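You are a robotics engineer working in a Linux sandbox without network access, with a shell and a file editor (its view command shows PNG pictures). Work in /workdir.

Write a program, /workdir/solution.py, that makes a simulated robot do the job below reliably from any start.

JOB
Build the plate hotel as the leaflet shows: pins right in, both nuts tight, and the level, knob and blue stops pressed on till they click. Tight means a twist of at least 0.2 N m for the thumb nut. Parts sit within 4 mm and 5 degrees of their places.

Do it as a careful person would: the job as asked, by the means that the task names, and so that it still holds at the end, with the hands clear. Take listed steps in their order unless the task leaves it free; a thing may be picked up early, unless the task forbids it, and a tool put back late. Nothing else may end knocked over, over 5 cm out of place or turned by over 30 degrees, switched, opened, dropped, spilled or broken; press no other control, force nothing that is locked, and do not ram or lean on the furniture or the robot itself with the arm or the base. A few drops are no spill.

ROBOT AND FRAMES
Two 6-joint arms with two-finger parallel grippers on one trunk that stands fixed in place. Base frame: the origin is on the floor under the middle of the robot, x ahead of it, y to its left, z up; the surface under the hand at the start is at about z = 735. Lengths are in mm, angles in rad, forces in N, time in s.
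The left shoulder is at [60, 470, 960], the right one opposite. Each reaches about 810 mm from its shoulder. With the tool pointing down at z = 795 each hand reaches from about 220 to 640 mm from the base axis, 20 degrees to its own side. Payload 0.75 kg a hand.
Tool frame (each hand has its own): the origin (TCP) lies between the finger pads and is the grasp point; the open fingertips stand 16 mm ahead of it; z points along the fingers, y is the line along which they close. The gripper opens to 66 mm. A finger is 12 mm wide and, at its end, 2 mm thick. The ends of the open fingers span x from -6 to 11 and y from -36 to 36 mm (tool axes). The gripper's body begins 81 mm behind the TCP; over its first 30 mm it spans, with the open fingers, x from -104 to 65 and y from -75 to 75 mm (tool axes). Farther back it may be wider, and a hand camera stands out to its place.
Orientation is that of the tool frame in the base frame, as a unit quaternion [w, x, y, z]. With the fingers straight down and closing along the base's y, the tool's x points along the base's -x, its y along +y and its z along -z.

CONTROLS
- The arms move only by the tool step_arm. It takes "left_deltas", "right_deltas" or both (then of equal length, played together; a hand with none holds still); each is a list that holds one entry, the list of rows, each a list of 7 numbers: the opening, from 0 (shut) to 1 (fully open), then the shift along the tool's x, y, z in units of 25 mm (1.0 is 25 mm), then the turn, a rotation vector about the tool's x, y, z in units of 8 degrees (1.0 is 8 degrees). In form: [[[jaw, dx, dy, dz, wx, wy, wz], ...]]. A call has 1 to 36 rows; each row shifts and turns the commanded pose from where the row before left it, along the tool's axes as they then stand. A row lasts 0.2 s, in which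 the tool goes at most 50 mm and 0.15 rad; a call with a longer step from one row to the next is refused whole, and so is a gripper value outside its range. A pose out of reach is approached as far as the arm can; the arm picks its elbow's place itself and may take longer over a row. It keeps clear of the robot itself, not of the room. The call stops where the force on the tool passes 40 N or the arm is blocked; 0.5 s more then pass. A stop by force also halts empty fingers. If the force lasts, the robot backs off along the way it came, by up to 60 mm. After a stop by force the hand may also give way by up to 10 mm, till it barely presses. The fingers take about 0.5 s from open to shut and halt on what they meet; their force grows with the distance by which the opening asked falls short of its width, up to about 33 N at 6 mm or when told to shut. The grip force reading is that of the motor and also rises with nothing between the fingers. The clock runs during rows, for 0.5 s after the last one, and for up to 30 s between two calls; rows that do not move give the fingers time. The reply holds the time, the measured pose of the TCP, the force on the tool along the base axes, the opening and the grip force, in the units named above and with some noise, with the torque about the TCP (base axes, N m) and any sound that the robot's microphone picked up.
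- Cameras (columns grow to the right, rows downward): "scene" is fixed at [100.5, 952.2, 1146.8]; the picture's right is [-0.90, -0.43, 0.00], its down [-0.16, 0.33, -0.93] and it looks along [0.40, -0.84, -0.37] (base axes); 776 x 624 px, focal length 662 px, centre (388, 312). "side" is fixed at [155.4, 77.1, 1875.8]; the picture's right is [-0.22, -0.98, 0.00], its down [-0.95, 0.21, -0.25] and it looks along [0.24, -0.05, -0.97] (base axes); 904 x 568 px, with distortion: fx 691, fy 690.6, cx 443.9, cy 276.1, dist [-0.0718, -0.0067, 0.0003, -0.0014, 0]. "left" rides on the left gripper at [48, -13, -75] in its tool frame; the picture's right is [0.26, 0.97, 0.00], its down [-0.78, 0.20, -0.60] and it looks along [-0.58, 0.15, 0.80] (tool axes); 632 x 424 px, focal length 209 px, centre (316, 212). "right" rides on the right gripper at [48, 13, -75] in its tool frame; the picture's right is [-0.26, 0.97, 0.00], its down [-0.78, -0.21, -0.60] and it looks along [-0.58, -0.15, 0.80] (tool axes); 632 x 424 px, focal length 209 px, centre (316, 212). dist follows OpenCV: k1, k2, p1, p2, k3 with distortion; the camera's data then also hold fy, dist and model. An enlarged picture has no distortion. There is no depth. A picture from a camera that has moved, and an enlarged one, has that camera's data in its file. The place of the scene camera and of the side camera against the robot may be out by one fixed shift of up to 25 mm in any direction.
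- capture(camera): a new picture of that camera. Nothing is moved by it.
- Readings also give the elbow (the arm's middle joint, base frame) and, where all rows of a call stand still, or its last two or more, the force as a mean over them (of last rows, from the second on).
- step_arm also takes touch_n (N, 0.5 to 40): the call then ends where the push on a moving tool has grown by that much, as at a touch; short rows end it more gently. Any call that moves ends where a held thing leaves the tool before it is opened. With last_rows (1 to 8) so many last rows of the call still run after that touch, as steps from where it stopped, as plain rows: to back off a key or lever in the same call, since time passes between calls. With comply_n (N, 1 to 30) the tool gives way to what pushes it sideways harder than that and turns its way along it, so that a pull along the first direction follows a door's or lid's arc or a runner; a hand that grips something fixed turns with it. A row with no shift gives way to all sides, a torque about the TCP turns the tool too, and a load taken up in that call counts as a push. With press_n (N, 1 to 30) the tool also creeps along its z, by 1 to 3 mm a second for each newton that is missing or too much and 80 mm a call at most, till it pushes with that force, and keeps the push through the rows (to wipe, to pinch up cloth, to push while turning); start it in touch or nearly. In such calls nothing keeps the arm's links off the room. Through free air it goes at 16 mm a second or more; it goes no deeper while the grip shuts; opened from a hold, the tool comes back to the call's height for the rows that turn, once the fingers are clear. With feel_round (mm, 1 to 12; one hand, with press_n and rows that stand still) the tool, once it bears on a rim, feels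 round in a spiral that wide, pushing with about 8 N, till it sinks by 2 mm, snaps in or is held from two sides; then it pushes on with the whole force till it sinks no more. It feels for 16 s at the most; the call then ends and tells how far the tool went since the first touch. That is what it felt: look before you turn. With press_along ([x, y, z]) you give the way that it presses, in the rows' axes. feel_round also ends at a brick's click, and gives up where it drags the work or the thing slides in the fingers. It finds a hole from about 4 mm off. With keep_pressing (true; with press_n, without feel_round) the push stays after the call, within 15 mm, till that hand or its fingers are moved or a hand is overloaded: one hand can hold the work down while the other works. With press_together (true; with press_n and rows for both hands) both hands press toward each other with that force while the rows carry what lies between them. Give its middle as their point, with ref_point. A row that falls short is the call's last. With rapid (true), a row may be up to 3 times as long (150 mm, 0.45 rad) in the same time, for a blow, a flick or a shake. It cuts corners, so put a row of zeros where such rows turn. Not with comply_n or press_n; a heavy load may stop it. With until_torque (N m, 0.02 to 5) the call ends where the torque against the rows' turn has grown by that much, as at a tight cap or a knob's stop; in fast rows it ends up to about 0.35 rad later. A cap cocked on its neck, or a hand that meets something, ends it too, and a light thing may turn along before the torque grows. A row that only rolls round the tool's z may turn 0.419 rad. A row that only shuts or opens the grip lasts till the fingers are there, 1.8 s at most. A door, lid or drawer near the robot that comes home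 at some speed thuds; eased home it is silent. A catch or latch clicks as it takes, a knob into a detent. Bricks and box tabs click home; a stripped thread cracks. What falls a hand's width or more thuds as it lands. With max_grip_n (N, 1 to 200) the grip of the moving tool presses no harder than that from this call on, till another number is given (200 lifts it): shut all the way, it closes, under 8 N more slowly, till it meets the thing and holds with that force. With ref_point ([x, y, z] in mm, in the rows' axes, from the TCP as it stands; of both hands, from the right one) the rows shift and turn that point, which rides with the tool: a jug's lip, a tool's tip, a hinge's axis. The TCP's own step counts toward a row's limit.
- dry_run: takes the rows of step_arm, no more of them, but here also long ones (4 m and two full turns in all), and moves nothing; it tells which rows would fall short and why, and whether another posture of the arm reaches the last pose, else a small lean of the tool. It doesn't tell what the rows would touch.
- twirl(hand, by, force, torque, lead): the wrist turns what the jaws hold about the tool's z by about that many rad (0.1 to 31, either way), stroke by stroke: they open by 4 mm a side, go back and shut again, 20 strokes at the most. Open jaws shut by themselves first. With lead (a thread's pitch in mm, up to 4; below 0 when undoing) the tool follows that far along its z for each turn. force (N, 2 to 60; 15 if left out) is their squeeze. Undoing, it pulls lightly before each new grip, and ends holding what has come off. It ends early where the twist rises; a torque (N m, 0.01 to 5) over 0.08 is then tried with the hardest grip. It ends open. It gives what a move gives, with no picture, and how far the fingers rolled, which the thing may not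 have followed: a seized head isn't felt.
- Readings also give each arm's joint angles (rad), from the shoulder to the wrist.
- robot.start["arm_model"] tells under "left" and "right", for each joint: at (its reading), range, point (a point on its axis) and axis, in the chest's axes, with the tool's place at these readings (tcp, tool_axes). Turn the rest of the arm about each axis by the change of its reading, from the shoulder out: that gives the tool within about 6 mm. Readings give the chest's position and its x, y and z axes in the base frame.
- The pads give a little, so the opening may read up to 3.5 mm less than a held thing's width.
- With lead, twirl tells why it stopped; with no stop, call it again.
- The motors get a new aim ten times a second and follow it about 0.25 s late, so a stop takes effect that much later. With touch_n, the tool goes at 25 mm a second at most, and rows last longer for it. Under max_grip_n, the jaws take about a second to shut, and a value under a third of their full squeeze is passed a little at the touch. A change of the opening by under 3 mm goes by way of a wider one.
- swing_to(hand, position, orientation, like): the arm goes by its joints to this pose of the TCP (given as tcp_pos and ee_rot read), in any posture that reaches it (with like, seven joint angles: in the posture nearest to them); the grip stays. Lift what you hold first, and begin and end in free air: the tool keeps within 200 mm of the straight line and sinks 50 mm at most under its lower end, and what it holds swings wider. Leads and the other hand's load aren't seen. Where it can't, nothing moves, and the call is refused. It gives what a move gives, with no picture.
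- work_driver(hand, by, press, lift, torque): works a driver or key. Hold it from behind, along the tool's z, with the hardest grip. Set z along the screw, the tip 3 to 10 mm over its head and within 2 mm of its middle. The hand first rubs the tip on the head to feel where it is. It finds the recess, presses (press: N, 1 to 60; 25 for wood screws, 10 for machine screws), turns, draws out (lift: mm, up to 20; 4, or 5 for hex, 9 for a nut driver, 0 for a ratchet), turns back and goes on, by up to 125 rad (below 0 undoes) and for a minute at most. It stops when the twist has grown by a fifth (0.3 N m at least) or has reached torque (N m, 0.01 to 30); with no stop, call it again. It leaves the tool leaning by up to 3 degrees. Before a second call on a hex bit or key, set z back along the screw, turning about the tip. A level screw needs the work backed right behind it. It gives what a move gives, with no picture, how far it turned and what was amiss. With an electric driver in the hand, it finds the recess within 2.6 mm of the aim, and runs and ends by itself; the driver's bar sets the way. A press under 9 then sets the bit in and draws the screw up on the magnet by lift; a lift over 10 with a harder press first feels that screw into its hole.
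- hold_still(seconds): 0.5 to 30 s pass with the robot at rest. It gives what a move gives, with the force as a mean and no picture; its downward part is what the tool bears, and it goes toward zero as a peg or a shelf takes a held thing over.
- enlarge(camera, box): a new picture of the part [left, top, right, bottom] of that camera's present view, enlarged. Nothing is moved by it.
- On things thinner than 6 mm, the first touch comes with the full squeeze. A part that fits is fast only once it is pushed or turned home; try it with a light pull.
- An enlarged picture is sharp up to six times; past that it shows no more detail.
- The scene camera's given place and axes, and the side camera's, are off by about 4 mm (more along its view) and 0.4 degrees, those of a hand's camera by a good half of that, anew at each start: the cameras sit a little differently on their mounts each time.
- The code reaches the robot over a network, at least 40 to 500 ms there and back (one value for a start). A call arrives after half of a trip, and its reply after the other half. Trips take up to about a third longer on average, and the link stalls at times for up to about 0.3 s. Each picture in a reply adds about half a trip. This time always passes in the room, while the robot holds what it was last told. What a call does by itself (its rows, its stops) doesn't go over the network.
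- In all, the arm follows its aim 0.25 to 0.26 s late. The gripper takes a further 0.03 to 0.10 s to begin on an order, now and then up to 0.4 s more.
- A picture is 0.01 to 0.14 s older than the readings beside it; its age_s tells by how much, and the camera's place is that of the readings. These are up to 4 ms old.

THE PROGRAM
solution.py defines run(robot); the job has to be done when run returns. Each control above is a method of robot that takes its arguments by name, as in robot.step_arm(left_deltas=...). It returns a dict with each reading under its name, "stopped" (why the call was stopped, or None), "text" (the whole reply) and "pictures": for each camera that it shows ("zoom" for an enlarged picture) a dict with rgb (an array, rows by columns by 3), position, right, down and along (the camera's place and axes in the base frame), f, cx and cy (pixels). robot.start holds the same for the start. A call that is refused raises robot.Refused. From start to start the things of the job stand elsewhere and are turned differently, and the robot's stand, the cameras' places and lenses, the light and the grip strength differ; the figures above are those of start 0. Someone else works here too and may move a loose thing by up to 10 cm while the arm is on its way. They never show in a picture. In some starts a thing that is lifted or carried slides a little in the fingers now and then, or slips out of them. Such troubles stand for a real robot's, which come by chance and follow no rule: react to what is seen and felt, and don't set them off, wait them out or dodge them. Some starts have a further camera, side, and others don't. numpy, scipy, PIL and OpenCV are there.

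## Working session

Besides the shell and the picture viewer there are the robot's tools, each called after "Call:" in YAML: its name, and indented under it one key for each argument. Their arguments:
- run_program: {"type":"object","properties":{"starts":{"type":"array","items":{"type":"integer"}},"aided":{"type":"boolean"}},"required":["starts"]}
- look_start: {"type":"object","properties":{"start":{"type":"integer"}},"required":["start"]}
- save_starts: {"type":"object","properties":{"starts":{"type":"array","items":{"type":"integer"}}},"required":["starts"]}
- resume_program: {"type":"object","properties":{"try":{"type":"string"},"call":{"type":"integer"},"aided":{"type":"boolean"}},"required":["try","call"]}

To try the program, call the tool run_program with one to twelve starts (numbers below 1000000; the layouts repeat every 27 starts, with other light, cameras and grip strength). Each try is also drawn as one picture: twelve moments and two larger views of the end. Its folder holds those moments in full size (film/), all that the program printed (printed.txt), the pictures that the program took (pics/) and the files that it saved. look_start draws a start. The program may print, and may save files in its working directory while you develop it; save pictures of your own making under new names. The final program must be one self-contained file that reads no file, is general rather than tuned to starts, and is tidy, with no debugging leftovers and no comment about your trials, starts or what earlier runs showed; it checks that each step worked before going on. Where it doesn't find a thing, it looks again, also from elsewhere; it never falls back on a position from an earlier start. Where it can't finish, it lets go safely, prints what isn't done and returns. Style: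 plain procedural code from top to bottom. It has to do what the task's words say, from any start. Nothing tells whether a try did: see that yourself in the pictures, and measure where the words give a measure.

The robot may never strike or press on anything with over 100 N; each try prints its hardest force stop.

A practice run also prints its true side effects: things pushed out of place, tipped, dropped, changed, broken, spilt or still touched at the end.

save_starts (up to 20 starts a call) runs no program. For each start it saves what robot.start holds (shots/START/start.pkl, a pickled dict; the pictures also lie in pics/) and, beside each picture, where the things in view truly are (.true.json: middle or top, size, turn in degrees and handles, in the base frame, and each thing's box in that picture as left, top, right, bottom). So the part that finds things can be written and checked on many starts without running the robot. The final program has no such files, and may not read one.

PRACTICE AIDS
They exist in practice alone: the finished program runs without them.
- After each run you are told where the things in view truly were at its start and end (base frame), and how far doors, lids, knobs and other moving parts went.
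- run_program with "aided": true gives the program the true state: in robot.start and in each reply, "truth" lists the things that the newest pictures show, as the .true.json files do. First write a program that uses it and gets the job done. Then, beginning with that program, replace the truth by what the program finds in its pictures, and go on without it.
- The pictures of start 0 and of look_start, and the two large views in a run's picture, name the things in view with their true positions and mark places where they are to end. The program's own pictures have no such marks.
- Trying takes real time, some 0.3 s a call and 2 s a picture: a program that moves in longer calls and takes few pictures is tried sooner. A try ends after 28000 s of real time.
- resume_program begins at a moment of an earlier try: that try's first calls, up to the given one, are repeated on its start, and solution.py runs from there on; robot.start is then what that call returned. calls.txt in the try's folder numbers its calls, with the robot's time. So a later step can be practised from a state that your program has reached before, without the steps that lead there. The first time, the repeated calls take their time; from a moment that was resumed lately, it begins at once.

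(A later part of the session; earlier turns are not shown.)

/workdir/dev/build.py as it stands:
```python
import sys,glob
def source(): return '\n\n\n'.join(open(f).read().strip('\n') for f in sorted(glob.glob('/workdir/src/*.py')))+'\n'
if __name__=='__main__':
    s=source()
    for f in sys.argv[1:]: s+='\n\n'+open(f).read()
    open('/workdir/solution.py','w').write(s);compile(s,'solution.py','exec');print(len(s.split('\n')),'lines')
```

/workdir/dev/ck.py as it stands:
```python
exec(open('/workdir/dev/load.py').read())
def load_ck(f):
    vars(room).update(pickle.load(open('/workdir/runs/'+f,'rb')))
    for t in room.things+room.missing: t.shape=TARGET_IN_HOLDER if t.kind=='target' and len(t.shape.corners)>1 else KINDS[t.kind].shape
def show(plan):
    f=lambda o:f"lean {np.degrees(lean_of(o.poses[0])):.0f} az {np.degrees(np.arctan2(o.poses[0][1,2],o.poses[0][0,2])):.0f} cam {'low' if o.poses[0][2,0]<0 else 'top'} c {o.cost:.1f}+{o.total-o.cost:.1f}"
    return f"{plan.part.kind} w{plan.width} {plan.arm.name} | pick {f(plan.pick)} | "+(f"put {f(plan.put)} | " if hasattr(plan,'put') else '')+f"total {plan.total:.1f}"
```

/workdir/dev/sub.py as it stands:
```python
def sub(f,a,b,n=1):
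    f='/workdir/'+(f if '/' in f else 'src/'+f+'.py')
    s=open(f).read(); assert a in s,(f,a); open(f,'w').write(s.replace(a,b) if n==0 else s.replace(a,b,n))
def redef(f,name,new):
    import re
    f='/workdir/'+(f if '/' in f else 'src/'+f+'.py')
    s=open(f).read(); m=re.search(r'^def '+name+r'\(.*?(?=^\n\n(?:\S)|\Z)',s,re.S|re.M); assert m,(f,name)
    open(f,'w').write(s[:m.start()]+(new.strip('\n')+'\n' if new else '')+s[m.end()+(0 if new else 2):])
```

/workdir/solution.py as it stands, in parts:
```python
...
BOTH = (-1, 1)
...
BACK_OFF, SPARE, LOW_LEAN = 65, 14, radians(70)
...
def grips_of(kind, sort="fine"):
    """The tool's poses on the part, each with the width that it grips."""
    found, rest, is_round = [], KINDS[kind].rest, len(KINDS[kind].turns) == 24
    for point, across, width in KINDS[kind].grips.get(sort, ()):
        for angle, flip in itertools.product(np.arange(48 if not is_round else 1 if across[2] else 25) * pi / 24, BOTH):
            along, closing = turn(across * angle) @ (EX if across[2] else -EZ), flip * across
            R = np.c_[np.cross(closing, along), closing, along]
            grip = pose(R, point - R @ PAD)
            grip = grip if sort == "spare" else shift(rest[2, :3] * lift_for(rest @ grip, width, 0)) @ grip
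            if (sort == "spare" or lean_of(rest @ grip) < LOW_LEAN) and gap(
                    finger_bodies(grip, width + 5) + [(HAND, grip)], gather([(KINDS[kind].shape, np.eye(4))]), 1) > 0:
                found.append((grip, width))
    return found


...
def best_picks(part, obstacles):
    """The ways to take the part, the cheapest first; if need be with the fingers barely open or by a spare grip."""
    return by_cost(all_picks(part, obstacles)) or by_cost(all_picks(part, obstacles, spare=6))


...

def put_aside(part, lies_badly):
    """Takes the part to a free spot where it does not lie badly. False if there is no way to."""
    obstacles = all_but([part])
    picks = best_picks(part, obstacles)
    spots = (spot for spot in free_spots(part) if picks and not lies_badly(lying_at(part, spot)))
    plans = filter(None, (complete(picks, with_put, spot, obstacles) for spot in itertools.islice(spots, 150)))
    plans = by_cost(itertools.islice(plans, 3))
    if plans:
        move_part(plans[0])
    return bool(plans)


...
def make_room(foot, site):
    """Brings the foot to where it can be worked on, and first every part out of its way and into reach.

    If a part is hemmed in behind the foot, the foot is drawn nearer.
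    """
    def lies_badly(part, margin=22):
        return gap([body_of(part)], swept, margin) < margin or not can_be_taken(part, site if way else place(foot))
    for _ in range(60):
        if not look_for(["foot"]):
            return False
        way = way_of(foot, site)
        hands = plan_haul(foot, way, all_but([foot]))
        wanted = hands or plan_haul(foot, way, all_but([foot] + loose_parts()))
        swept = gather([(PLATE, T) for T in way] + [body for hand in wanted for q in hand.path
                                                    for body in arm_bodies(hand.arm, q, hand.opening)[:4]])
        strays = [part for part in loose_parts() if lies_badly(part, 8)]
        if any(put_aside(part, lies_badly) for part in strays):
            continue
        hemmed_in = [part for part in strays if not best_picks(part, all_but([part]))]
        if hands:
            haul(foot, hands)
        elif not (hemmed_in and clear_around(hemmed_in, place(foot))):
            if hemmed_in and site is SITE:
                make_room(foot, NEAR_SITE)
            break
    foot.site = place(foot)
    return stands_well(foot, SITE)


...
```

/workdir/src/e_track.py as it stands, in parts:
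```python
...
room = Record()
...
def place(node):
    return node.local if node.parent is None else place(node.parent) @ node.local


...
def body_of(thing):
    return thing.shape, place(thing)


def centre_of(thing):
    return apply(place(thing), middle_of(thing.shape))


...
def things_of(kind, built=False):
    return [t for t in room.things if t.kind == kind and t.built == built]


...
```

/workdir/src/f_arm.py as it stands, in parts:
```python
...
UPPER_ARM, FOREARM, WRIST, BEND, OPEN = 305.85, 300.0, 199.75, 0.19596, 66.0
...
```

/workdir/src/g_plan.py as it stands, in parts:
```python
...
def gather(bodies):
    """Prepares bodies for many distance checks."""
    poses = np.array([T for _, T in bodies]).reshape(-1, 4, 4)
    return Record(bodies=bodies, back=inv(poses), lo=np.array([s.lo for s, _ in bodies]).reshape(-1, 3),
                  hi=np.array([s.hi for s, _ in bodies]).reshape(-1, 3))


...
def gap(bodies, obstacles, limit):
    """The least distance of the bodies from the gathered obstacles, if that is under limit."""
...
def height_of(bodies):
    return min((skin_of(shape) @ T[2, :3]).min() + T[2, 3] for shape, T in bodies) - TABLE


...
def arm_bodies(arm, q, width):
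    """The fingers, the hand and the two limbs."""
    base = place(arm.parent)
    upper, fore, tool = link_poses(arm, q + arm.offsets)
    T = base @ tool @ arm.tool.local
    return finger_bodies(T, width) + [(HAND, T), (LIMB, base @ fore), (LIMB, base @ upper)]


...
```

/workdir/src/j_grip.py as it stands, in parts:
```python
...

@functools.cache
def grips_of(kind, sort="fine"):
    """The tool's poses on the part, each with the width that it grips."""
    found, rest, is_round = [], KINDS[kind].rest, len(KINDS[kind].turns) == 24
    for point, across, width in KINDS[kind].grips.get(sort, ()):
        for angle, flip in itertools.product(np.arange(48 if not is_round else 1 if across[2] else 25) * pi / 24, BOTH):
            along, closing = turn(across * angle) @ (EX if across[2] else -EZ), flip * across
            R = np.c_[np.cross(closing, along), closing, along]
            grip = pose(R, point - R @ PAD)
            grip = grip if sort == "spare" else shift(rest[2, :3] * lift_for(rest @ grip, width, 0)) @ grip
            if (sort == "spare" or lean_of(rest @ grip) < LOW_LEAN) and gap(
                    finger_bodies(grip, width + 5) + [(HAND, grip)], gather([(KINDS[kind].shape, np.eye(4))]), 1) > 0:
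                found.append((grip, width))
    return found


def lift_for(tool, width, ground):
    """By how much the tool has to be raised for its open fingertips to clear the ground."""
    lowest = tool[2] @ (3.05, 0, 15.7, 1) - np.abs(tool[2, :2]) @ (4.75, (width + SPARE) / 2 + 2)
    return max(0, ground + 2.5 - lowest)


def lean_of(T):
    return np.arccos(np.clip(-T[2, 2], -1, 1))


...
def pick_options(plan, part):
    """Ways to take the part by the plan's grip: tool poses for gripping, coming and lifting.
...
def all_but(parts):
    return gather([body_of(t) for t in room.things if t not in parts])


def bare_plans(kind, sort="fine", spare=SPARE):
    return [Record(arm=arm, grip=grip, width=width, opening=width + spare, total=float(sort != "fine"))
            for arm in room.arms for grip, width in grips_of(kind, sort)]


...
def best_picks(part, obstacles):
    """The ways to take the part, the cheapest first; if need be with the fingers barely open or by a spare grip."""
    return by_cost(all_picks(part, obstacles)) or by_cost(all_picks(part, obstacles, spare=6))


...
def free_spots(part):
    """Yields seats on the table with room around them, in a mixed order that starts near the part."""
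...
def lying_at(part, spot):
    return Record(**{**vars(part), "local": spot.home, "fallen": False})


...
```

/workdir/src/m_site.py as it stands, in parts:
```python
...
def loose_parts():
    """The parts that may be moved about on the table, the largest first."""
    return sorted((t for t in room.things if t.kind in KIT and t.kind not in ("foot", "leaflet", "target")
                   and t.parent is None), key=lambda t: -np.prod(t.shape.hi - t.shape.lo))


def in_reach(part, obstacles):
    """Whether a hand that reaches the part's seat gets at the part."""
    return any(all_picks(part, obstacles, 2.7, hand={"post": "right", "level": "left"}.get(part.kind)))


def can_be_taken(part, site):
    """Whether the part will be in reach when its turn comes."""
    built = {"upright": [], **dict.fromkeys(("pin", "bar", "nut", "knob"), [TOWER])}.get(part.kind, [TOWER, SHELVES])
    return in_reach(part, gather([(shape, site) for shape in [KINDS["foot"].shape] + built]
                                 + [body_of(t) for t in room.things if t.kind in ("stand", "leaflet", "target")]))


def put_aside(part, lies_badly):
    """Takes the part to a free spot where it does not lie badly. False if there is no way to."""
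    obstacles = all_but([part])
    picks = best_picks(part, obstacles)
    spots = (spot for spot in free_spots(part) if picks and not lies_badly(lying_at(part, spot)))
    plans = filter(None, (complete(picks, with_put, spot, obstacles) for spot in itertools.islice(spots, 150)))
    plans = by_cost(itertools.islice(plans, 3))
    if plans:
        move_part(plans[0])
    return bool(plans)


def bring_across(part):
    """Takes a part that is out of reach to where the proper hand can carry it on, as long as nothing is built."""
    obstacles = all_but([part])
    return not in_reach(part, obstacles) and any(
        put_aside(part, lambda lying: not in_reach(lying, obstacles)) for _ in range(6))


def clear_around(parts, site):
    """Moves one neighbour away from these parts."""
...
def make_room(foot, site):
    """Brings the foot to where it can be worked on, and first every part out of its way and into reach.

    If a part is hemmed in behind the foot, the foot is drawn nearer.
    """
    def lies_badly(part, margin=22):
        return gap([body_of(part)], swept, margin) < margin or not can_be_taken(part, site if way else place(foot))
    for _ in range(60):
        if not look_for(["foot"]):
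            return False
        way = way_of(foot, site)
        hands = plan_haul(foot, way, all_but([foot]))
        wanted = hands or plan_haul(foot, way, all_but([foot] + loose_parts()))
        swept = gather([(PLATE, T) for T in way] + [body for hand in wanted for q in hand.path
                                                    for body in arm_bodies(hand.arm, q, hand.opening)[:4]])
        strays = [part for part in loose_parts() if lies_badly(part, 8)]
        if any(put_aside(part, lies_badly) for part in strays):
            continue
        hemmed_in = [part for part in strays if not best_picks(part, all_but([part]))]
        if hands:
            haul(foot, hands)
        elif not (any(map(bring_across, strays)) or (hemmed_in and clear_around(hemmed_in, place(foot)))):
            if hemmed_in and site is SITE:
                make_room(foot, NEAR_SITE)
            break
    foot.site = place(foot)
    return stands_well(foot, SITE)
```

```bash
cd /workdir && python - <<'E'
exec(open('/workdir/dev/sub.py').read())
sub('m_site','''        if any(put_aside(part, lies_badly) for part in strays):
''','''        if any(put_aside(part, lies_badly) for part in strays) or any(map(bring_across, strays)):
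''')
sub('m_site','''        elif not (any(map(bring_across, strays)) or (hemmed_in and clear_around(hemmed_in, place(foot)))):''','''        elif not (hemmed_in and clear_around(hemmed_in, place(foot))):''')
sub('m_site','''    spots = (spot for spot in free_spots(part) if picks and not lies_badly(lying_at(part, spot)))''','''    spots = (spot for spot in (free_spots(part) if picks else ()) if not lies_badly(lying_at(part, spot)))''')
sub('m_site','''"""Takes a part that is out of reach to where the proper hand can carry it on, as long as nothing is built."""''','''"""Takes a part that is out of reach to a spot that is in reach for now, from where it can be carried on."""''')
E
export OMP_NUM_THREADS=1
A=$(cd runs; ls -d 045_start11[0-7] 046_start11[89] 046_start12[0-2]); B=$(cd runs; ls -d 046_start12[345] 047_start1[23]* 051_start13[45])
(timeout 260 python dev/t_mc.py 215 0 $A > /tmp/m1.txt 2>&1 &
timeout 260 python dev/t_mc.py 215 0 $B > /tmp/m2.txt 2>&1; wait); cat /tmp/m1.txt /tmp/m2.txt | sed -E 's/>\[[^]]*\]/>/g'
```

```text
045_start110 s0 [409. -82.] -91 nut> |2s LEFT:[] pin> pin> bar> nut> nest> nest> nest> 14s
045_start111 s1 [471. -30.] -91 |0s LEFT:[] pin> pin> bar> 9s
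045_start112 s2 [452. -33.] -90 |0s LEFT:[] pin> pin> post> 9s
045_start113 s3 [447. -32.] -90 |0s LEFT:[] pin> pin> bar> nest> 9s
045_start114 s4 [403.  14.] -90 |0s LEFT:[] pin> pin> bar> nest> 11s
045_start115 s5 [459. -28.] -90 |0s LEFT:[] pin> pin> nest> 8s
045_start116 s6 [457. -28.] -90 |0s LEFT:[] pin> pin> nest> post> 8s
045_start117 s7 [454. -31.] -90 |0s LEFT:[] pin> pin> nest> 7s
046_start118 s8 [457. -32.] -90 nut> bar> pin> pin> haul4 |6s LEFT:[] pin> post> 14s
046_start119 s9 [598. -71.] 1 nest> upri> bar> pin> haul12 haul12 haul4 |5s LEFT:[] pin> pin> bar> nest:5.3 13s
046_start120 s10 [456. -31.] -90 |0s LEFT:[] pin> pin> 7s
046_start121 s11 [454. -25.] -89 nut> stop> bar> pin> pin> haul4 bar> |12s LEFT:['stop'] pin> pin> nest> stop:FAIL@[ 737. -207.],-7 20s
046_start122 s12 [459. -81.] -90 nut> |1s LEFT:[] pin> pin> nest> nest> 8s
045_start110 s13 [409. -82.] -91 nut> |2s LEFT:[] pin> pin> bar> nut:4.8 nest> nest> nest> 12s
045_start111 s14 [471. -30.] -91 |0s LEFT:[] pin> pin> bar> 7s
045_start112 s15 [452. -33.] -90 |0s LEFT:[] pin> pin> post> 7s
045_start113 s16 [447. -32.] -90 |0s LEFT:[] pin> pin> bar> nest> 8s
045_start114 s17 [403.  14.] -90 |0s LEFT:[] pin> pin> bar> nest> 9s
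045_start115 s18 [459. -28.] -90 |0s LEFT:[] pin> pin> nest> 7s
045_start116 s19 [457. -28.] -90 |0s LEFT:[] pin> pin> nest> post> 7s
045_start117 s20 [454. -31.] -90 |0s LEFT:[] pin> pin> nest> 7s
046_start118 s21 [457. -32.] -90 nut> bar> pin> pin> haul4 |6s LEFT:[] pin> post> 13s
046_start123 s0 [628. -99.] 172 nest> bar> pin> pin> stop> haul12 haul12 haul5 haul5 |6s LEFT:[] pin> pin> post> 14s
046_start124 s1 [400. -81.] -90 |0s LEFT:[] pin> pin> pin:5.7 bar> nest> nest> nest> 12s
046_start125 s2 [459. -31.] -91 |0s LEFT:[] pin> pin> bar> 8s
047_start126 s3 [403.  16.] -90 |0s LEFT:[] pin> pin> bar> nest> nest> post> 12s
047_start127 s4 [461.   7.] 172 nest> upri> bar> pin> nut> stop> haul12 haul4 haul5 |6s LEFT:[] pin> pin> bar> nest> nest> nest> 16s
047_start128 s5 [521. -19.] 92 nest> upri> upri> bar> pin> pin> haul12 haul12 haul7 haul6 |5s LEFT:[] pin> pin> bar> 13s
047_start129 s6 [403.  21.] -90 |0s LEFT:[] pin> pin> nut> nest> nest> nest> nest> 13s
047_start130 s7 [444. -34.] -91 nut> |1s LEFT:[] pin> pin> bar> nest> 8s
047_start131 s8 [450. -37.] -91 |0s LEFT:[] pin> pin> 7s
047_start132 s9 [405.  22.] -90 |0s LEFT:[] pin> pin> bar> nest> 9s
047_start133 s10 [454. -26.] -90 |0s LEFT:[] pin> pin> nest> nest> 8s
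051_start134 s11 [406.  18.] -90 |0s LEFT:[] pin> pin> bar> nest> nest> 10s
051_start135 s12 [492.  18.] -0 nest> upri> bar> pin> pin> nut> haul12 haul10 |10s LEFT:[] pin> pin> bar> nest> 18s
046_start123 s13 [628. -99.] 172 nest> bar> pin> pin> stop> haul12 haul12 haul5 haul5 |5s LEFT:[] pin> post> 12s
046_start124 s14 [400. -81.] -90 |0s LEFT:[] pin> pin> bar> nest> nest> nest> 10s
046_start125 s15 [459. -31.] -91 |0s LEFT:[] pin> pin> bar> 7s
047_start126 s16 [403.  16.] -90 |0s LEFT:[] pin> pin> bar> nest> nest> post> 10s
047_start127 s17 [461.   7.] 172 nest> upri> bar> pin> nut> stop> haul12 haul4 haul5 |6s LEFT:[] pin> pin> bar> nest> nest> nest> 15s
047_start128 s18 [521. -19.] 92 nest> upri> upri> bar> pin> pin> haul12 haul12 haul7 haul6 |4s LEFT:[] pin> 10s
```

```bash
cd /workdir && grep start121 /tmp/m1.txt; grep start118 /tmp/m1.txt; grep -E 'PLAN|HAUL|haul' runs/046_start121/log.txt | cut -c1-150 | head -40; cat > /tmp/p7.py <<'E'
exec(open('/workdir/dev/t_mc.py').read().split('T0=time')[0])
for run in '046_start121','046_start118':
    f=sorted(glob.glob(f'/workdir/runs/{run}/ck_*.pkl'),key=lambda f:int(re.findall(r'ck_(\d+)',f)[0]))[0];print(f)
    load_ck(f.split('runs/')[1]);F=things_of('foot')[0]
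    for t in room.things:
        for k,v in dict(seat=None,home=None,fallen=False).items(): vars(t).setdefault(k,v)
    print([(t.kind,centre_of(t)[:2].round()) for t in room.things if t.kind in('leaflet','target')])
    for t in loose_parts():
        if not can_be_taken(t,place(F)):
            print(t.kind,centre_of(t)[:2].round(),len(best_picks(t,all_but([t]))))
            for plan in bare_plans(t.kind,'fine',6):
              for o in pick_options(plan,t)[:3]:
                out=set()
                q=o.path
                for angles in q[0], (q[0] + q[1]) / 2, q[1], q[2]:
                    b=arm_bodies(plan.arm,angles,min(plan.opening,OPEN))
                    for u in room.things:
                        if u is t: continue
                        ob=gather([body_of(u)]);a,c=gap(b[:2],ob,9),gap(b[2:4],ob,20)
                        if a<2 or c<7: out.add(f"{u.kind}:{a:.0f}/{c:.0f}")
                print('   ',plan.arm.name,f"lean {np.degrees(lean_of(o.poses[0])):.0f} az {np.degrees(np.arctan2(o.poses[0][1,2],o.poses[0][0,2])):.0f} c {o.cost:.1f}",out)
E
timeout 40 python /tmp/p7.py | head -60
```

```text
046_start121 s11 [454. -25.] -89 nut>[ 615. -190.] stop>[ 589. -245.] bar>[ 637. -316.] pin>[ 606. -145.] pin>[372. 322.] haul4 bar>[ 596. -362.] |12s LEFT:['stop'] pin>[382. 313.] pin>[ 504. -267.] nest>[ 345. -385.] stop:FAIL@[ 737. -207.],-7 20s
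046_start118 s8 [457. -32.] -90 nut>[609. 121.] bar>[603. 260.] pin>[ 439. -359.] pin>[424. 445.] haul4 |6s LEFT:[] pin>[517. 435.] post>[ 673. -370.] 14s
046_start118 s21 [457. -32.] -90 nut>[629. 139.] bar>[ 652. -448.] pin>[ 520. -488.] pin>[536. 439.] haul4 |6s LEFT:[] pin>[549. 459.] post>[ 627. -247.] 13s
[32 84]  PLAN ASIDE nut@[611. -93.] right -> [ 600. -123.  735.] | pick lean 37 az 75 cam top c 0.8+0.1 | put lean 38 az 78 cam top c 0.2+0.2 | total 
[55 112]  PLAN upright@[ 487. -384.] right -> [531. -84. 749.] | pick lean 22 az 90 cam low c 0.2+0.0 | put lean 68 az 1 cam top c 0.2+0.0 | total 0.5
[66 127]  PLAN upright@[497. 284.] left -> [530.  36. 749.] | pick lean 23 az -80 cam low c 0.2+0.0 | put lean 68 az 1 cam top c 0.1+0.0 | total 0.5 0
[99 174]  PLAN upright@[ 560. -404.] right -> [531. -84. 749.] | pick lean 15 az 95 cam low c 0.1+0.1 | put lean 75 az 1 cam top c 0.2+0.4 | total 0.9
[130 217]  PLAN pin@[295. 103.] left -> [566. 200. 743.] | pick lean 0 az 115 cam top c 0.0+0.0 | put lean 0 az 0 cam top c 0.0+0.0 | total 0.0 0.4s
[152 251]  PLAN pin@[568. 200.] left -> [516.  35. 769.] | pick lean 38 az -68 cam top c 0.4+0.1 | put lean 38 az 0 cam top c 0.1+0.9 | total 1.7 0.1s
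[184 296]  PLAN pin@[ 297. -174.] right -> [ 487. -248.  743.] | pick lean 0 az -160 cam top c 0.0+0.0 | put lean 0 az 0 cam top c 0.0+0.0 | total 0.0
[205 327]  PLAN pin@[ 489. -248.] right -> [517. -85. 769.] | pick lean 38 az 102 cam top c 0.4+0.1 | put lean 38 az 1 cam top c 0.1+0.9 | total 1.7 0
[236 371]  PLAN bar@[296. -52.] right -> [529. -24. 935.] | pick lean 38 az 106 cam low c 0.5+0.7 | put lean 37 az 90 cam low c 0.4+0.0 | total 3.2 0.
[265 403]  PLAN nut@[603. 135.] left -> [530.  35. 951.] | pick lean 30 az -45 cam low c 0.2+0.0 | put lean 30 az -45 cam low c 0.1+0.0 | total 1.0 0.
[418 693]  PLAN nut@[ 603. -124.] right -> [532. -84. 951.] | pick lean 38 az 78 cam low c 0.5+0.3 | put lean 37 az 30 cam low c 0.0+0.0 | total 1.6 0
[552 960]  PLAN knob@[592. 428.] left -> [530. -25. 944.] | pick lean 45 az 66 cam low c 0.5+0.0 | put lean 45 az -45 cam low c 0.0+0.0 | total 0.5 0.
[616 1050]  PLAN nest@[309. 218.] left -> [436.  36. 799.] | pick lean 30 az 170 cam top c 0.2+0.0 | put lean 30 az 1 cam top c 0.0+0.0 | total 0.7 0.
[644 1090]  PLAN nest@[ 335. -295.] right -> [437. -83. 799.] | pick lean 22 az -23 cam top c 0.3+0.0 | put lean 23 az 0 cam top c 0.0+0.1 | total 0.9
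[673 1128]  PLAN stop@[631. 224.] left -> [361.  34. 826.] | pick lean 15 az -0 cam top c 0.1+0.0 | put lean 16 az 56 cam top c 0.0+0.6 | total 1.1 1.
[705 1172]  PLAN stop@[ 658. -149.] right -> [363. -85. 825.] | pick lean 37 az 49 cam top c 0.4+0.0 | put lean 38 az -58 cam top c 0.1+0.8 | total 1.
[736 1221]  PLAN nest@[334. 391.] left -> [437.  35. 869.] | pick lean 30 az 43 cam top c 0.3+0.0 | put lean 30 az 1 cam top c 0.0+0.0 | total 0.8 0.1
[766 1260]  PLAN nest@[ 327. -454.] right -> [ 495. -403.  735.] | pick lean 0 az -87 cam low c 0.0+0.0 | put lean 0 az 0 cam top c 0.0+0.0 | total 0.
[790 1293]  PLAN nest@[ 497. -404.] right -> [437. -84. 869.] | pick lean 22 az -139 cam top c 0.1+0.0 | put lean 23 az 0 cam top c 0.0+0.0 | total 0.
[819 1332]  PLAN stop@[673. 245.] left -> [360.  34. 895.] | pick lean 30 az -15 cam low c 0.2+0.0 | put lean 30 az -71 cam low c 0.0+0.8 | total 1.3 
[850 1373]  PLAN stop@[ 737. -207.] right -> [362. -85. 895.] | pick lean 45 az 23 cam low c 1.6+0.1 | put lean 46 az -43 cam low c 0.1+0.9 | total 3.
[859 1389]  PLAN stop@[ 737. -207.] right -> [362. -85. 895.] | pick lean 45 az 16 cam low c 1.6+0.9 | put lean 46 az -43 cam low c 0.1+0.9 | total 3.
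[887 1422]  PLAN post@[ 580. -531.] right -> [ 398. -163.  748.] | pick lean 30 az -104 cam low c 0.2+0.0 | put lean 30 az 90 cam low c 0.1+0.0 | tota
[920 1464]  PLAN level@[644. 324.] left -> [395. 110. 748.] | pick lean 38 az 33 cam top c 0.3+0.0 | put lean 37 az -104 cam top c 0.1+0.9 | total 1.5
[951 1508]  PLAN target@[ 508. -525.] right -> [ 398. -163.  793.] | pick lean 8 az -11 cam low c 0.0+0.0 | put lean 7 az 90 cam low c 0.0+0.0 | total
/workdir/runs/046_start121/ck_32.pkl
[('leaflet', array([784., 249.])), ('target', array([ 507., -526.]))]
nut [611. -93.] 5
    right lean 22 az 30 c 1.0 {'foot:7/3'}
    right lean 22 az 45 c 1.2 set()
    right lean 22 az 15 c 1.5 {'foot:9/3'}
    right lean 22 az 15 c 1.2 set()
    right lean 22 az 45 c 1.4 set()
    right lean 22 az 60 c 1.5 set()
    right lean 30 az 30 c 0.2 {'foot:1/-2'}
    right lean 30 az 45 c 0.3 {'foot:1/7'}
    right lean 30 az 15 c 0.4 {'foot:5/-5'}
    right lean 30 az 15 c 0.3 {'foot:1/13'}
    right lean 30 az 60 c 0.4 set()
    right lean 30 az 45 c 0.6 {'foot:-2/13'}
    right lean 37 az 15 c 0.4 {'foot:0/-11'}
    right lean 37 az 60 c 0.4 set()
    right lean 37 az 0 c 0.5 {'foot:8/-11'}
    right lean 37 az 15 c 0.4 {'foot:-3/6'}
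    right lean 37 az 60 c 0.4 set()
    right lean 37 az 0 c 0.5 {'foot:4/5'}
    right lean 45 az 60 c 0.5 {'foot:3/6'}
    right lean 45 az 0 c 0.6 {'foot:2/-10'}
    right lean 45 az 15 c 0.8 {'foot:-3/-12', 'foot:0/9'}
    right lean 45 az 60 c 0.5 set()
    right lean 45 az 0 c 0.6 {'foot:-4/-7', 'foot:-2/15'}
    right lean 45 az 15 c 0.8 {'foot:-5/15', 'foot:-5/-7'}
    right lean 52 az 60 c 0.7 {'foot:3/-7'}
    right lean 52 az 0 c 0.7 {'foot:-3/6', 'foot:9/2', 'foot:-1/20', 'foot:-6/-13'}
    right lean 52 az 75 c 1.0 {'foot:9/2'}
    right lean 52 az 60 c 0.7 {'foot:3/3'}
    right lean 52 az 0 c 0.8 {'foot:-3/12', 'foot:-7/-8', 'foot:-5/-7'}
    right lean 52 az 75 c 1.0 set()
    right lean 60 az 60 c 0.9 {'foot:9/-1', 'foot:3/-12'}
    right lean 60 az 0 c 1.0 {'foot:-3/-3', 'foot:9/-5', 'foot:-7/-10', 'foot:-4/13'}
    right lean 60 az 15 c 1.0 {'foot:-3/13', 'foot:-8/-3', 'foot:-6/-10', 'foot:9/-7'}
    right lean 60 az 60 c 0.9 {'upright:9/-5', 'foot:1/1'}
    right lean 60 az 15 c 1.0 {'foot:-8/-7', 'foot:8/-1', 'foot:-6/-10', 'foot:-7/-10'}
    right lean 60 az 0 c 1.0 {'foot:9/-1', 'foot:-3/-5', 'foot:-7/-7', 'foot:-7/-10'}
    right lean 67 az 15 c 1.1 {'foot:-9/-7', 'foot:-0/-10', 'foot:4/-13', 'foot:-7/-7'}
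    right lean 67 az 60 c 1.2 {'foot:-1/-8', 'foot:9/-4'}
    right lean 67 az 0 c 1.4 {'foot:4/-11', 'foot:-1/-10', 'foot:-4/-7'}
    right lean 67 az 15 c 1.1 {'foot:0/-7', 'foot:-9/-7', 'foot:-7/-11', 'foot:-5/-10'}
    right lean 67 az 60 c 1.2 {'foot:-5/-0', 'upright:9/-7', 'foot:5/1'}
    right lean 67 az 45 c 1.3 {'foot:-8/-13', 'foot:-5/-4', 'foot:0/-11'}
stop [ 737. -207.] 0
    right lean 53 az 8 c 2.0 set()
    right lean 53 az 38 c 1.9 set()
    right lean 53 az 8 c 2.0 set()
    right lean 60 az 38 c 2.2 set()
    right lean 60 az 8 c 2.3 set()
    right lean 60 az 38 c 2.2 set()
    right lean 60 az 8 c 2.3 set()
    right lean 68 az 8 c 2.3 set()
/workdir/runs/046_start118/ck_32.pkl
[('leaflet', array([779., 288.])), ('target', array([ 583., -488.]))]
nut [602. -91.] 0
    right lean 22 az 30 c 0.7 {'foot:1/3'}
    right lean 22 az 45 c 0.8 {'foot:-0/7'}
    right lean 22 az 15 c 1.2 {'foot:3/3'}
```

```bash
cd /workdir && grep -n -A8 'def round_kind' src/c_parts.py; grep -n -A6 '^HAND' src/*.py; grep -n -A3 'def height_of' src/*.py; grep -n 'bare_plans(\|grips_of(' src/*.py; cat > /tmp/p8.py <<'E'
exec(open('/workdir/dev/t_mc.py').read().split('T0=time')[0])
src=open('/workdir/src/j_grip.py').read()
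a=src.index('@functools.cache');b=src.index('def lift_for')
exec(src[a:b].replace('np.arange(48 if not is_round else 1 if across[2] else 25) * pi / 24','np.arange(144 if not is_round else 1 if across[2] else 73) * pi / 72'))
for ck in '046_start121/ck_32.pkl','046_start121/ck_850.pkl':
    load_ck(ck)
    for t in room.things:
        for k,v in dict(seat=None,home=None,fallen=False).items(): vars(t).setdefault(k,v)
    t=next(t for t in things_of('stop') if centre_of(t)[0]>720);R={}
    for sort in 'fine','rough','spare':
      for plan in bare_plans(t.kind,sort,6):
        for o in pick_options(plan,t):
            b=arm_bodies(plan.arm,o.path[0],plan.opening)
            R.setdefault((sort,round(np.degrees(lean_of(o.poses[0])),0),o.poses[0][2,0]<0),[]).append((round(o.cost,1),round(height_of(b[2:4]),1),round(height_of(b[:2]),1),round(o.path[0][2],2)))
    for k in sorted(R):
        if k[1]<58: print(ck[-10:],k,len(R[k]),min(R[k]))
E
timeout 60 python /tmp/p8.py; for r in runs/*start13 runs/*start40 runs/*start67 runs/*start94; do grep -h 'PLAN.*stop@\[ *7' $r/log.txt 2>/dev/null| head -1 | cut -c1-130; done
```

```text
99:def round_kind(solids, height, width, tilts=(-55, 55), length=18, side=90):
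100-    return make_kind(solids, symmetry=24, tilts=tilts, falls=[rot_y(-radians(side)), rot_y(pi)],
101-                     fine=[((0, 0, height), EY, width)],
102-                     spare=[((0, 0, length - 7.5), EY, width), ((0, 0, length / 2), EZ, length)])
103-
104-
105-HOLDER = [box(-30, 30, -14.2, 14.2, -6, -0.6, 1.5), box(-26.8, 26.8, -6.3, 6.3, -0.6, 11.5, 1.5)]
106-TARGET_IN_HOLDER = make_shape(HOLDER + [box(-23, 23, -2, 2, 11.5, 60, 1.5)])
107-FINGERS = {s: finger_shape(s) for s in BOTH}
src/c_parts.py:108:HAND = make_shape(hand_solids())
src/c_parts.py-109-LIMB = make_shape([lathe("z", (0, 0), [(44, -30), (44, 310)])])
src/c_parts.py-110-KINDS = {
src/c_parts.py-111-    "foot": make_kind(foot_solids(), fine=[((x, 75.8, 42), EY, 28) for x in (-60, 60)]
src/c_parts.py-112-                      + [((138, -59.8, 23), EY, 30), ((138, -59.8, 23), EX, 36)]
src/c_parts.py-113-                      + [((-135.3, -59.8, 20.5), rot_z(k * pi / 4) @ EX, 33.4) for k in range(4)]),
src/c_parts.py-114-    "upright": make_kind(upright_solids(), pose(rot_x(-pi / 2), (0, -92.6, 6.9)),
src/g_plan.py:45:def height_of(bodies):
src/g_plan.py-46-    return min((skin_of(shape) @ T[2, :3]).min() + T[2, 3] for shape, T in bodies) - TABLE
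src/g_plan.py-47-
src/g_plan.py-48-
--
src/l_nut.py:41:def height_of_nut(arm, nut):
src/l_nut.py-42-    """Looks at the nut. Returns how far it stands above the tie bar, or None if it is not on the stud."""
src/l_nut.py-43-    pictures = look_over(arm, [centre_of(nut)], 35)
src/l_nut.py-44-    loosen(nut, np.diag([0, 0, 0.4, 0, 0, 0]))
src/j_grip.py:19:def grips_of(kind, sort="fine"):
src/j_grip.py:151:def bare_plans(kind, sort="fine", spare=SPARE):
src/j_grip.py:153:            for arm in room.arms for grip, width in grips_of(kind, sort)]
src/j_grip.py:163:    plans = [plan for sort in sorts for plan in bare_plans(part.kind, sort, spare) if hand in (None, plan.arm.name)]
src/j_grip.py:268:                     for plan in bare_plans(part.kind) if lean_of(rest @ plan.grip) < radians(48))
src/j_grip.py:286:    plans = bare_plans(kind) + bare_plans(kind, "spare") * (kind == "target" and not is_upright(parts[0]))
src/l_nut.py:29:                for arm in room.arms for grip, _ in grips_of("nut") if lean_of(grip) < radians(48)),
src/m_site.py:81:    for grip, width in grips_of("foot"):
/ck_32.pkl ('fine', np.float64(50.0), np.False_) 1 (np.float64(1.8), np.float64(-9.2), np.float64(5.1), np.float64(0.86))
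/ck_32.pkl ('fine', np.float64(50.0), np.True_) 1 (np.float64(1.8), np.float64(9.8), np.float64(4.7), np.float64(0.83))
/ck_32.pkl ('fine', np.float64(53.0), np.False_) 2 (np.float64(1.9), np.float64(-15.3), np.float64(5.1), np.float64(0.87))
/ck_32.pkl ('fine', np.float64(53.0), np.True_) 1 (np.float64(2.0), np.float64(5.5), np.float64(4.7), np.float64(0.88))
/ck_32.pkl ('fine', np.float64(55.0), np.False_) 2 (np.float64(2.0), np.float64(-21.4), np.float64(5.2), np.float64(0.91))
/ck_32.pkl ('fine', np.float64(55.0), np.True_) 2 (np.float64(2.0), np.float64(1.2), np.float64(4.8), np.float64(0.88))
/ck_32.pkl ('spare', np.float64(50.0), np.False_) 1 (np.float64(1.8), np.float64(-10.2), np.float64(4.1), np.float64(0.86))
/ck_32.pkl ('spare', np.float64(50.0), np.True_) 1 (np.float64(1.9), np.float64(8.8), np.float64(3.7), np.float64(0.83))
/ck_32.pkl ('spare', np.float64(53.0), np.False_) 2 (np.float64(1.9), np.float64(-16.3), np.float64(4.1), np.float64(0.87))
/ck_32.pkl ('spare', np.float64(53.0), np.True_) 1 (np.float64(2.0), np.float64(4.5), np.float64(3.7), np.float64(0.87))
/ck_32.pkl ('spare', np.float64(55.0), np.False_) 2 (np.float64(2.0), np.float64(-22.4), np.float64(4.2), np.float64(0.91))
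/ck_32.pkl ('spare', np.float64(55.0), np.True_) 2 (np.float64(2.0), np.float64(0.2), np.float64(3.8), np.float64(0.88))
ck_850.pkl ('fine', np.float64(45.0), np.True_) 1 (np.float64(1.6), np.float64(18.5), np.float64(4.7), np.float64(0.78))
ck_850.pkl ('fine', np.float64(48.0), np.False_) 1 (np.float64(1.6), np.float64(-3.0), np.float64(5.1), np.float64(0.82))
ck_850.pkl ('fine', np.float64(50.0), np.False_) 2 (np.float64(1.7), np.float64(-9.2), np.float64(5.1), np.float64(0.83))
ck_850.pkl ('fine', np.float64(50.0), np.True_) 1 (np.float64(1.8), np.float64(9.8), np.float64(4.7), np.float64(0.84))
ck_850.pkl ('fine', np.float64(53.0), np.False_) 2 (np.float64(1.8), np.float64(-15.3), np.float64(5.1), np.float64(0.88))
ck_850.pkl ('fine', np.float64(53.0), np.True_) 2 (np.float64(1.8), np.float64(5.5), np.float64(4.7), np.float64(0.85))
ck_850.pkl ('fine', np.float64(55.0), np.False_) 2 (np.float64(2.0), np.float64(-21.4), np.float64(5.2), np.float64(0.91))
ck_850.pkl ('fine', np.float64(55.0), np.True_) 2 (np.float64(2.0), np.float64(1.2), np.float64(4.8), np.float64(0.89))
ck_850.pkl ('spare', np.float64(45.0), np.True_) 1 (np.float64(1.6), np.float64(17.5), np.float64(3.7), np.float64(0.77))
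ck_850.pkl ('spare', np.float64(48.0), np.False_) 1 (np.float64(1.7), np.float64(-4.0), np.float64(4.1), np.float64(0.82))
ck_850.pkl ('spare', np.float64(50.0), np.False_) 1 (np.float64(1.8), np.float64(-10.2), np.float64(4.1), np.float64(0.87))
ck_850.pkl ('spare', np.float64(50.0), np.True_) 1 (np.float64(1.8), np.float64(8.8), np.float64(3.7), np.float64(0.84))
ck_850.pkl ('spare', np.float64(53.0), np.False_) 2 (np.float64(1.9), np.float64(-16.3), np.float64(4.1), np.float64(0.87))
ck_850.pkl ('spare', np.float64(53.0), np.True_) 2 (np.float64(1.9), np.float64(4.5), np.float64(3.7), np.float64(0.85))
ck_850.pkl ('spare', np.float64(55.0), np.False_) 2 (np.float64(2.0), np.float64(-22.4), np.float64(4.2), np.float64(0.91))
ck_850.pkl ('spare', np.float64(55.0), np.True_) 2 (np.float64(2.0), np.float64(0.2), np.float64(3.8), np.float64(0.89))
[1005 1600]  PLAN stop@[ 737. -210.] right -> [362. -87. 894.] | pick lean 45 az 13 cam low c 1.5+0.1 | put lean 47 az -43 cam low
```

```bash
cd /workdir && python - <<'E'
exec(open('/workdir/dev/sub.py').read())
sub('j_grip','''def grips_of(kind, sort="fine"):
    """The tool's poses on the part, each with the width that it grips."""
''','''def grips_of(kind, sort="fine", leans=24):
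    """The tool's poses on the part, with so many leans to half a turn, each with the width that it grips."""
''')
sub('j_grip','''        for angle, flip in itertools.product(np.arange(48 if not is_round else 1 if across[2] else 25) * pi / 24, BOTH):
''','''        count = 2 * leans if not is_round else 1 if across[2] else leans + 1
        for angle, flip in itertools.product(np.arange(count) * pi / leans, BOTH):
''')
sub('j_grip','''for grip, width in grips_of(kind, sort)]''','''for grip, width in grips_of(kind, sort, 24 if spare == SPARE else 72)]''')
sub('j_grip','''"""The ways to take the part, the cheapest first; if need be with the fingers barely open or by a spare grip."""''','''"""The ways to take the part, the cheapest first; if need be among more grips and with the fingers barely open."""''')
sub('m_site','''def put_aside(part, lies_badly):''','''def put_aside(part, lies_badly, tries=150):''')
sub('m_site','''itertools.islice(spots, 150)''','''itertools.islice(spots, tries)''')
sub('m_site','''    return not in_reach(part, obstacles) and any(
        put_aside(part, lambda lying: not in_reach(lying, obstacles)) for _ in range(6))
''','''    return not in_reach(part, obstacles) and put_aside(part, lambda lying: not in_reach(lying, obstacles), 900)
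''')
E
export OMP_NUM_THREADS=1
(timeout 150 python dev/t_mc.py 70 11 046_start121 x163 > /tmp/m1.txt 2>&1 &
timeout 150 python dev/t_mc.py 70 0 046_start118 051_start135 > /tmp/m2.txt 2>&1; wait); cat /tmp/m1.txt /tmp/m2.txt; python dev/build.py; python /tmp/unused.py; awk 'length>120' solution.py | wc -l; diff keep/solution_055.py solution.py
```

```text
046_start121 s11 [454. -25.] -89 nut>[ 615. -190.] stop>[ 589. -245.] bar>[ 637. -316.] pin>[ 606. -145.] pin>[372. 322.] haul4 bar>[ 596. -362.] |11s LEFT:['stop'] pin>[382. 313.] pin>[ 504. -267.] nest>[ 345. -385.] stop>[ 514. -254.] 21s
x163 s12 [402.  17.] -91 post>[ 282. -178.] |8s LEFT:[] pin>[ 402. -207.] pin>[432. 417.] bar>[475. 302.] nest>[294. 386.] nest>[ 378. -254.] 17s
046_start121 s13 [454. -25.] -89 nut>[ 668. -213.] stop>[ 701. -275.] |2s LEFT:[] pin>[484. 370.] pin>[ 588. -302.] nest>[ 321. -396.] 9s
x163 s14 [402.  17.] -91 post>[ 302. -177.] |9s LEFT:[] pin>[ 416. -263.] pin>[429. 398.] bar>[558. 220.] nest>[336. 289.] nest>[ 403. -296.] 19s
046_start121 s15 [454. -25.] -89 nut>[ 619. -147.] stop>[ 742. -337.] stop:4.1 |2s LEFT:[] pin>[498. 208.] pin>[ 490. -395.] nest>[ 351. -450.] 10s
046_start118 s0 [457. -32.] -90 nut>[ 604. -127.] nut>[636. 131.] |4s LEFT:[] pin>[430. 315.] pin>[ 318. -215.] bar>[ 302. -132.] post>[ 656. -264.] 13s
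051_start135 s1 [492.  18.] -0 nest>[ 288. -306.] upri>[ 593. -295.] bar>[565. 257.] pin>[318. 215.] pin>[ 495. -281.] nut>[ 555. -240.] haul12 haul10 |9s LEFT:[] pin>[336. 219.] 15s
046_start118 s2 [457. -32.] -90 nut>[ 637. -308.] nut>[624.  74.] |4s LEFT:[] pin>[ 426. -388.] pin>[453. 220.] bar>[ 533. -356.] post>[ 545. -310.] 11s
051_start135 s3 [492.  18.] -0 nest>[ 530. -351.] upri>[ 289. -217.] bar>[510. 232.] pin>[300. 189.] pin>[376. 390.] nut>[ 390. -260.] haul12 haul10 |11s LEFT:[] pin>[563. 361.] pin>[309. -84.] 18s
046_start118 s4 [457. -32.] -90 nut>[ 601. -155.] nut>[605. 125.] |2s LEFT:[] pin>[ 605. -416.] pin>[488. 397.] bar>[298.  95.] post>[ 670. -364.] 11s
051_start135 s5 [492.  18.] -0 nest>[ 293. -305.] upri>[ 473. -290.] bar>[547. 242.] pin>[279. 179.] pin>[ 248. -435.] nut>[ 507. -394.] haul12 haul10 |12s LEFT:[] upri>[ 596. -302.] pin>[351. 233.] pin>[ 419. -240.] 19s
2613 lines
undefined set()
['    """How well each pixel fits each class of colour, judged against the blue of the table."""', '        print("Not done: the foot could not be found or brought into reach, and nothing is built.")', '            print("Not done:", name, "and the steps after it.")', '    print("The plate hotel is built.")']
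0
1521,1522c1521,1522
< def grips_of(kind, sort="fine"):
<     """The tool's poses on the part, each with the width that it grips."""
---
> def grips_of(kind, sort="fine", leans=24):
>     """The tool's poses on the part, with so many leans to half a turn, each with the width that it grips."""
1525c1525,1526
<         for angle, flip in itertools.product(np.arange(48 if not is_round else 1 if across[2] else 25) * pi / 24, BOTH):
---
>         count = 2 * leans if not is_round else 1 if across[2] else leans + 1
>         for angle, flip in itertools.product(np.arange(count) * pi / leans, BOTH):
1655c1656
<             for arm in room.arms for grip, width in grips_of(kind, sort)]
---
>             for arm in room.arms for grip, width in grips_of(kind, sort, 24 if spare == SPARE else 72)]
1662,1663c1663,1664
< def all_picks(part, obstacles, bound=np.inf, spare=SPARE):
<     """Yields the ways to take the part by any grip."""
---
> def all_picks(part, obstacles, bound=np.inf, spare=SPARE, hand=None):
>     """Yields the ways to take the part by any grip, with either hand unless one is named."""
1665c1666
<     plans = [plan for sort in sorts for plan in bare_plans(part.kind, sort, spare)]
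---
>     plans = [plan for sort in sorts for plan in bare_plans(part.kind, sort, spare) if hand in (None, plan.arm.name)]
1670c1671
<     """The ways to take the part, the cheapest first; if need be with the fingers barely open or by a spare grip."""
---
>     """The ways to take the part, the cheapest first; if need be among more grips and with the fingers barely open."""
2390a2392,2396
> def in_reach(part, obstacles):
>     """Whether a hand that reaches the part's seat gets at the part."""
>     return any(all_picks(part, obstacles, 2.7, hand={"post": "right", "level": "left"}.get(part.kind)))
> 
> 
2392,2393c2398
<     """Whether a hand that reaches the part's seat will get at the part when its turn comes."""
<     hands = {"post": ["right"], "level": ["left"]}.get(part.kind, ["left", "right"])
---
>     """Whether the part will be in reach when its turn comes."""
2395,2397c2400,2401
<     obstacles = gather([(shape, site) for shape in [KINDS["foot"].shape] + built]
<                        + [body_of(t) for t in room.things if t.kind in ("stand", "leaflet", "target")])
<     return any(plan.arm.name in hands for plan in all_picks(part, obstacles, 2.7))
---
>     return in_reach(part, gather([(shape, site) for shape in [KINDS["foot"].shape] + built]
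>                                  + [body_of(t) for t in room.things if t.kind in ("stand", "leaflet", "target")]))
2400c2404
< def put_aside(part, lies_badly):
---
> def put_aside(part, lies_badly, tries=150):
2404,2405c2408,2409
<     spots = (spot for spot in free_spots(part) if picks and not lies_badly(lying_at(part, spot)))
<     plans = filter(None, (complete(picks, with_put, spot, obstacles) for spot in itertools.islice(spots, 150)))
---
>     spots = (spot for spot in (free_spots(part) if picks else ()) if not lies_badly(lying_at(part, spot)))
>     plans = filter(None, (complete(picks, with_put, spot, obstacles) for spot in itertools.islice(spots, tries)))
2411a2416,2421
> def bring_across(part):
>     """Takes a part that is out of reach to a spot that is in reach for now, from where it can be carried on."""
>     obstacles = all_but([part])
>     return not in_reach(part, obstacles) and put_aside(part, lambda lying: not in_reach(lying, obstacles), 900)
> 
> 
2493c2503
<         if any(put_aside(part, lies_badly) for part in strays):
---
>         if any(put_aside(part, lies_badly) for part in strays) or any(map(bring_across, strays)):
```

```bash
cd /workdir && mkdir -p keep/src_056 && cp src/*.py keep/src_056/ && cp solution.py keep/solution_056.py && python -c "import ast;ast.parse(open('solution.py').read())" && grep -c "pickle\|open(" solution.py; export OMP_NUM_THREADS=1; A=$(cd runs; ls -d 05[12]_start1* 044_start1* x163 04[567]_start1* | tr '\n' ' '); nohup nice -n 19 python dev/t_mc.py 2400 200 $A > /tmp/m3.txt 2>&1 &
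sleep 1
```

```text
0
```

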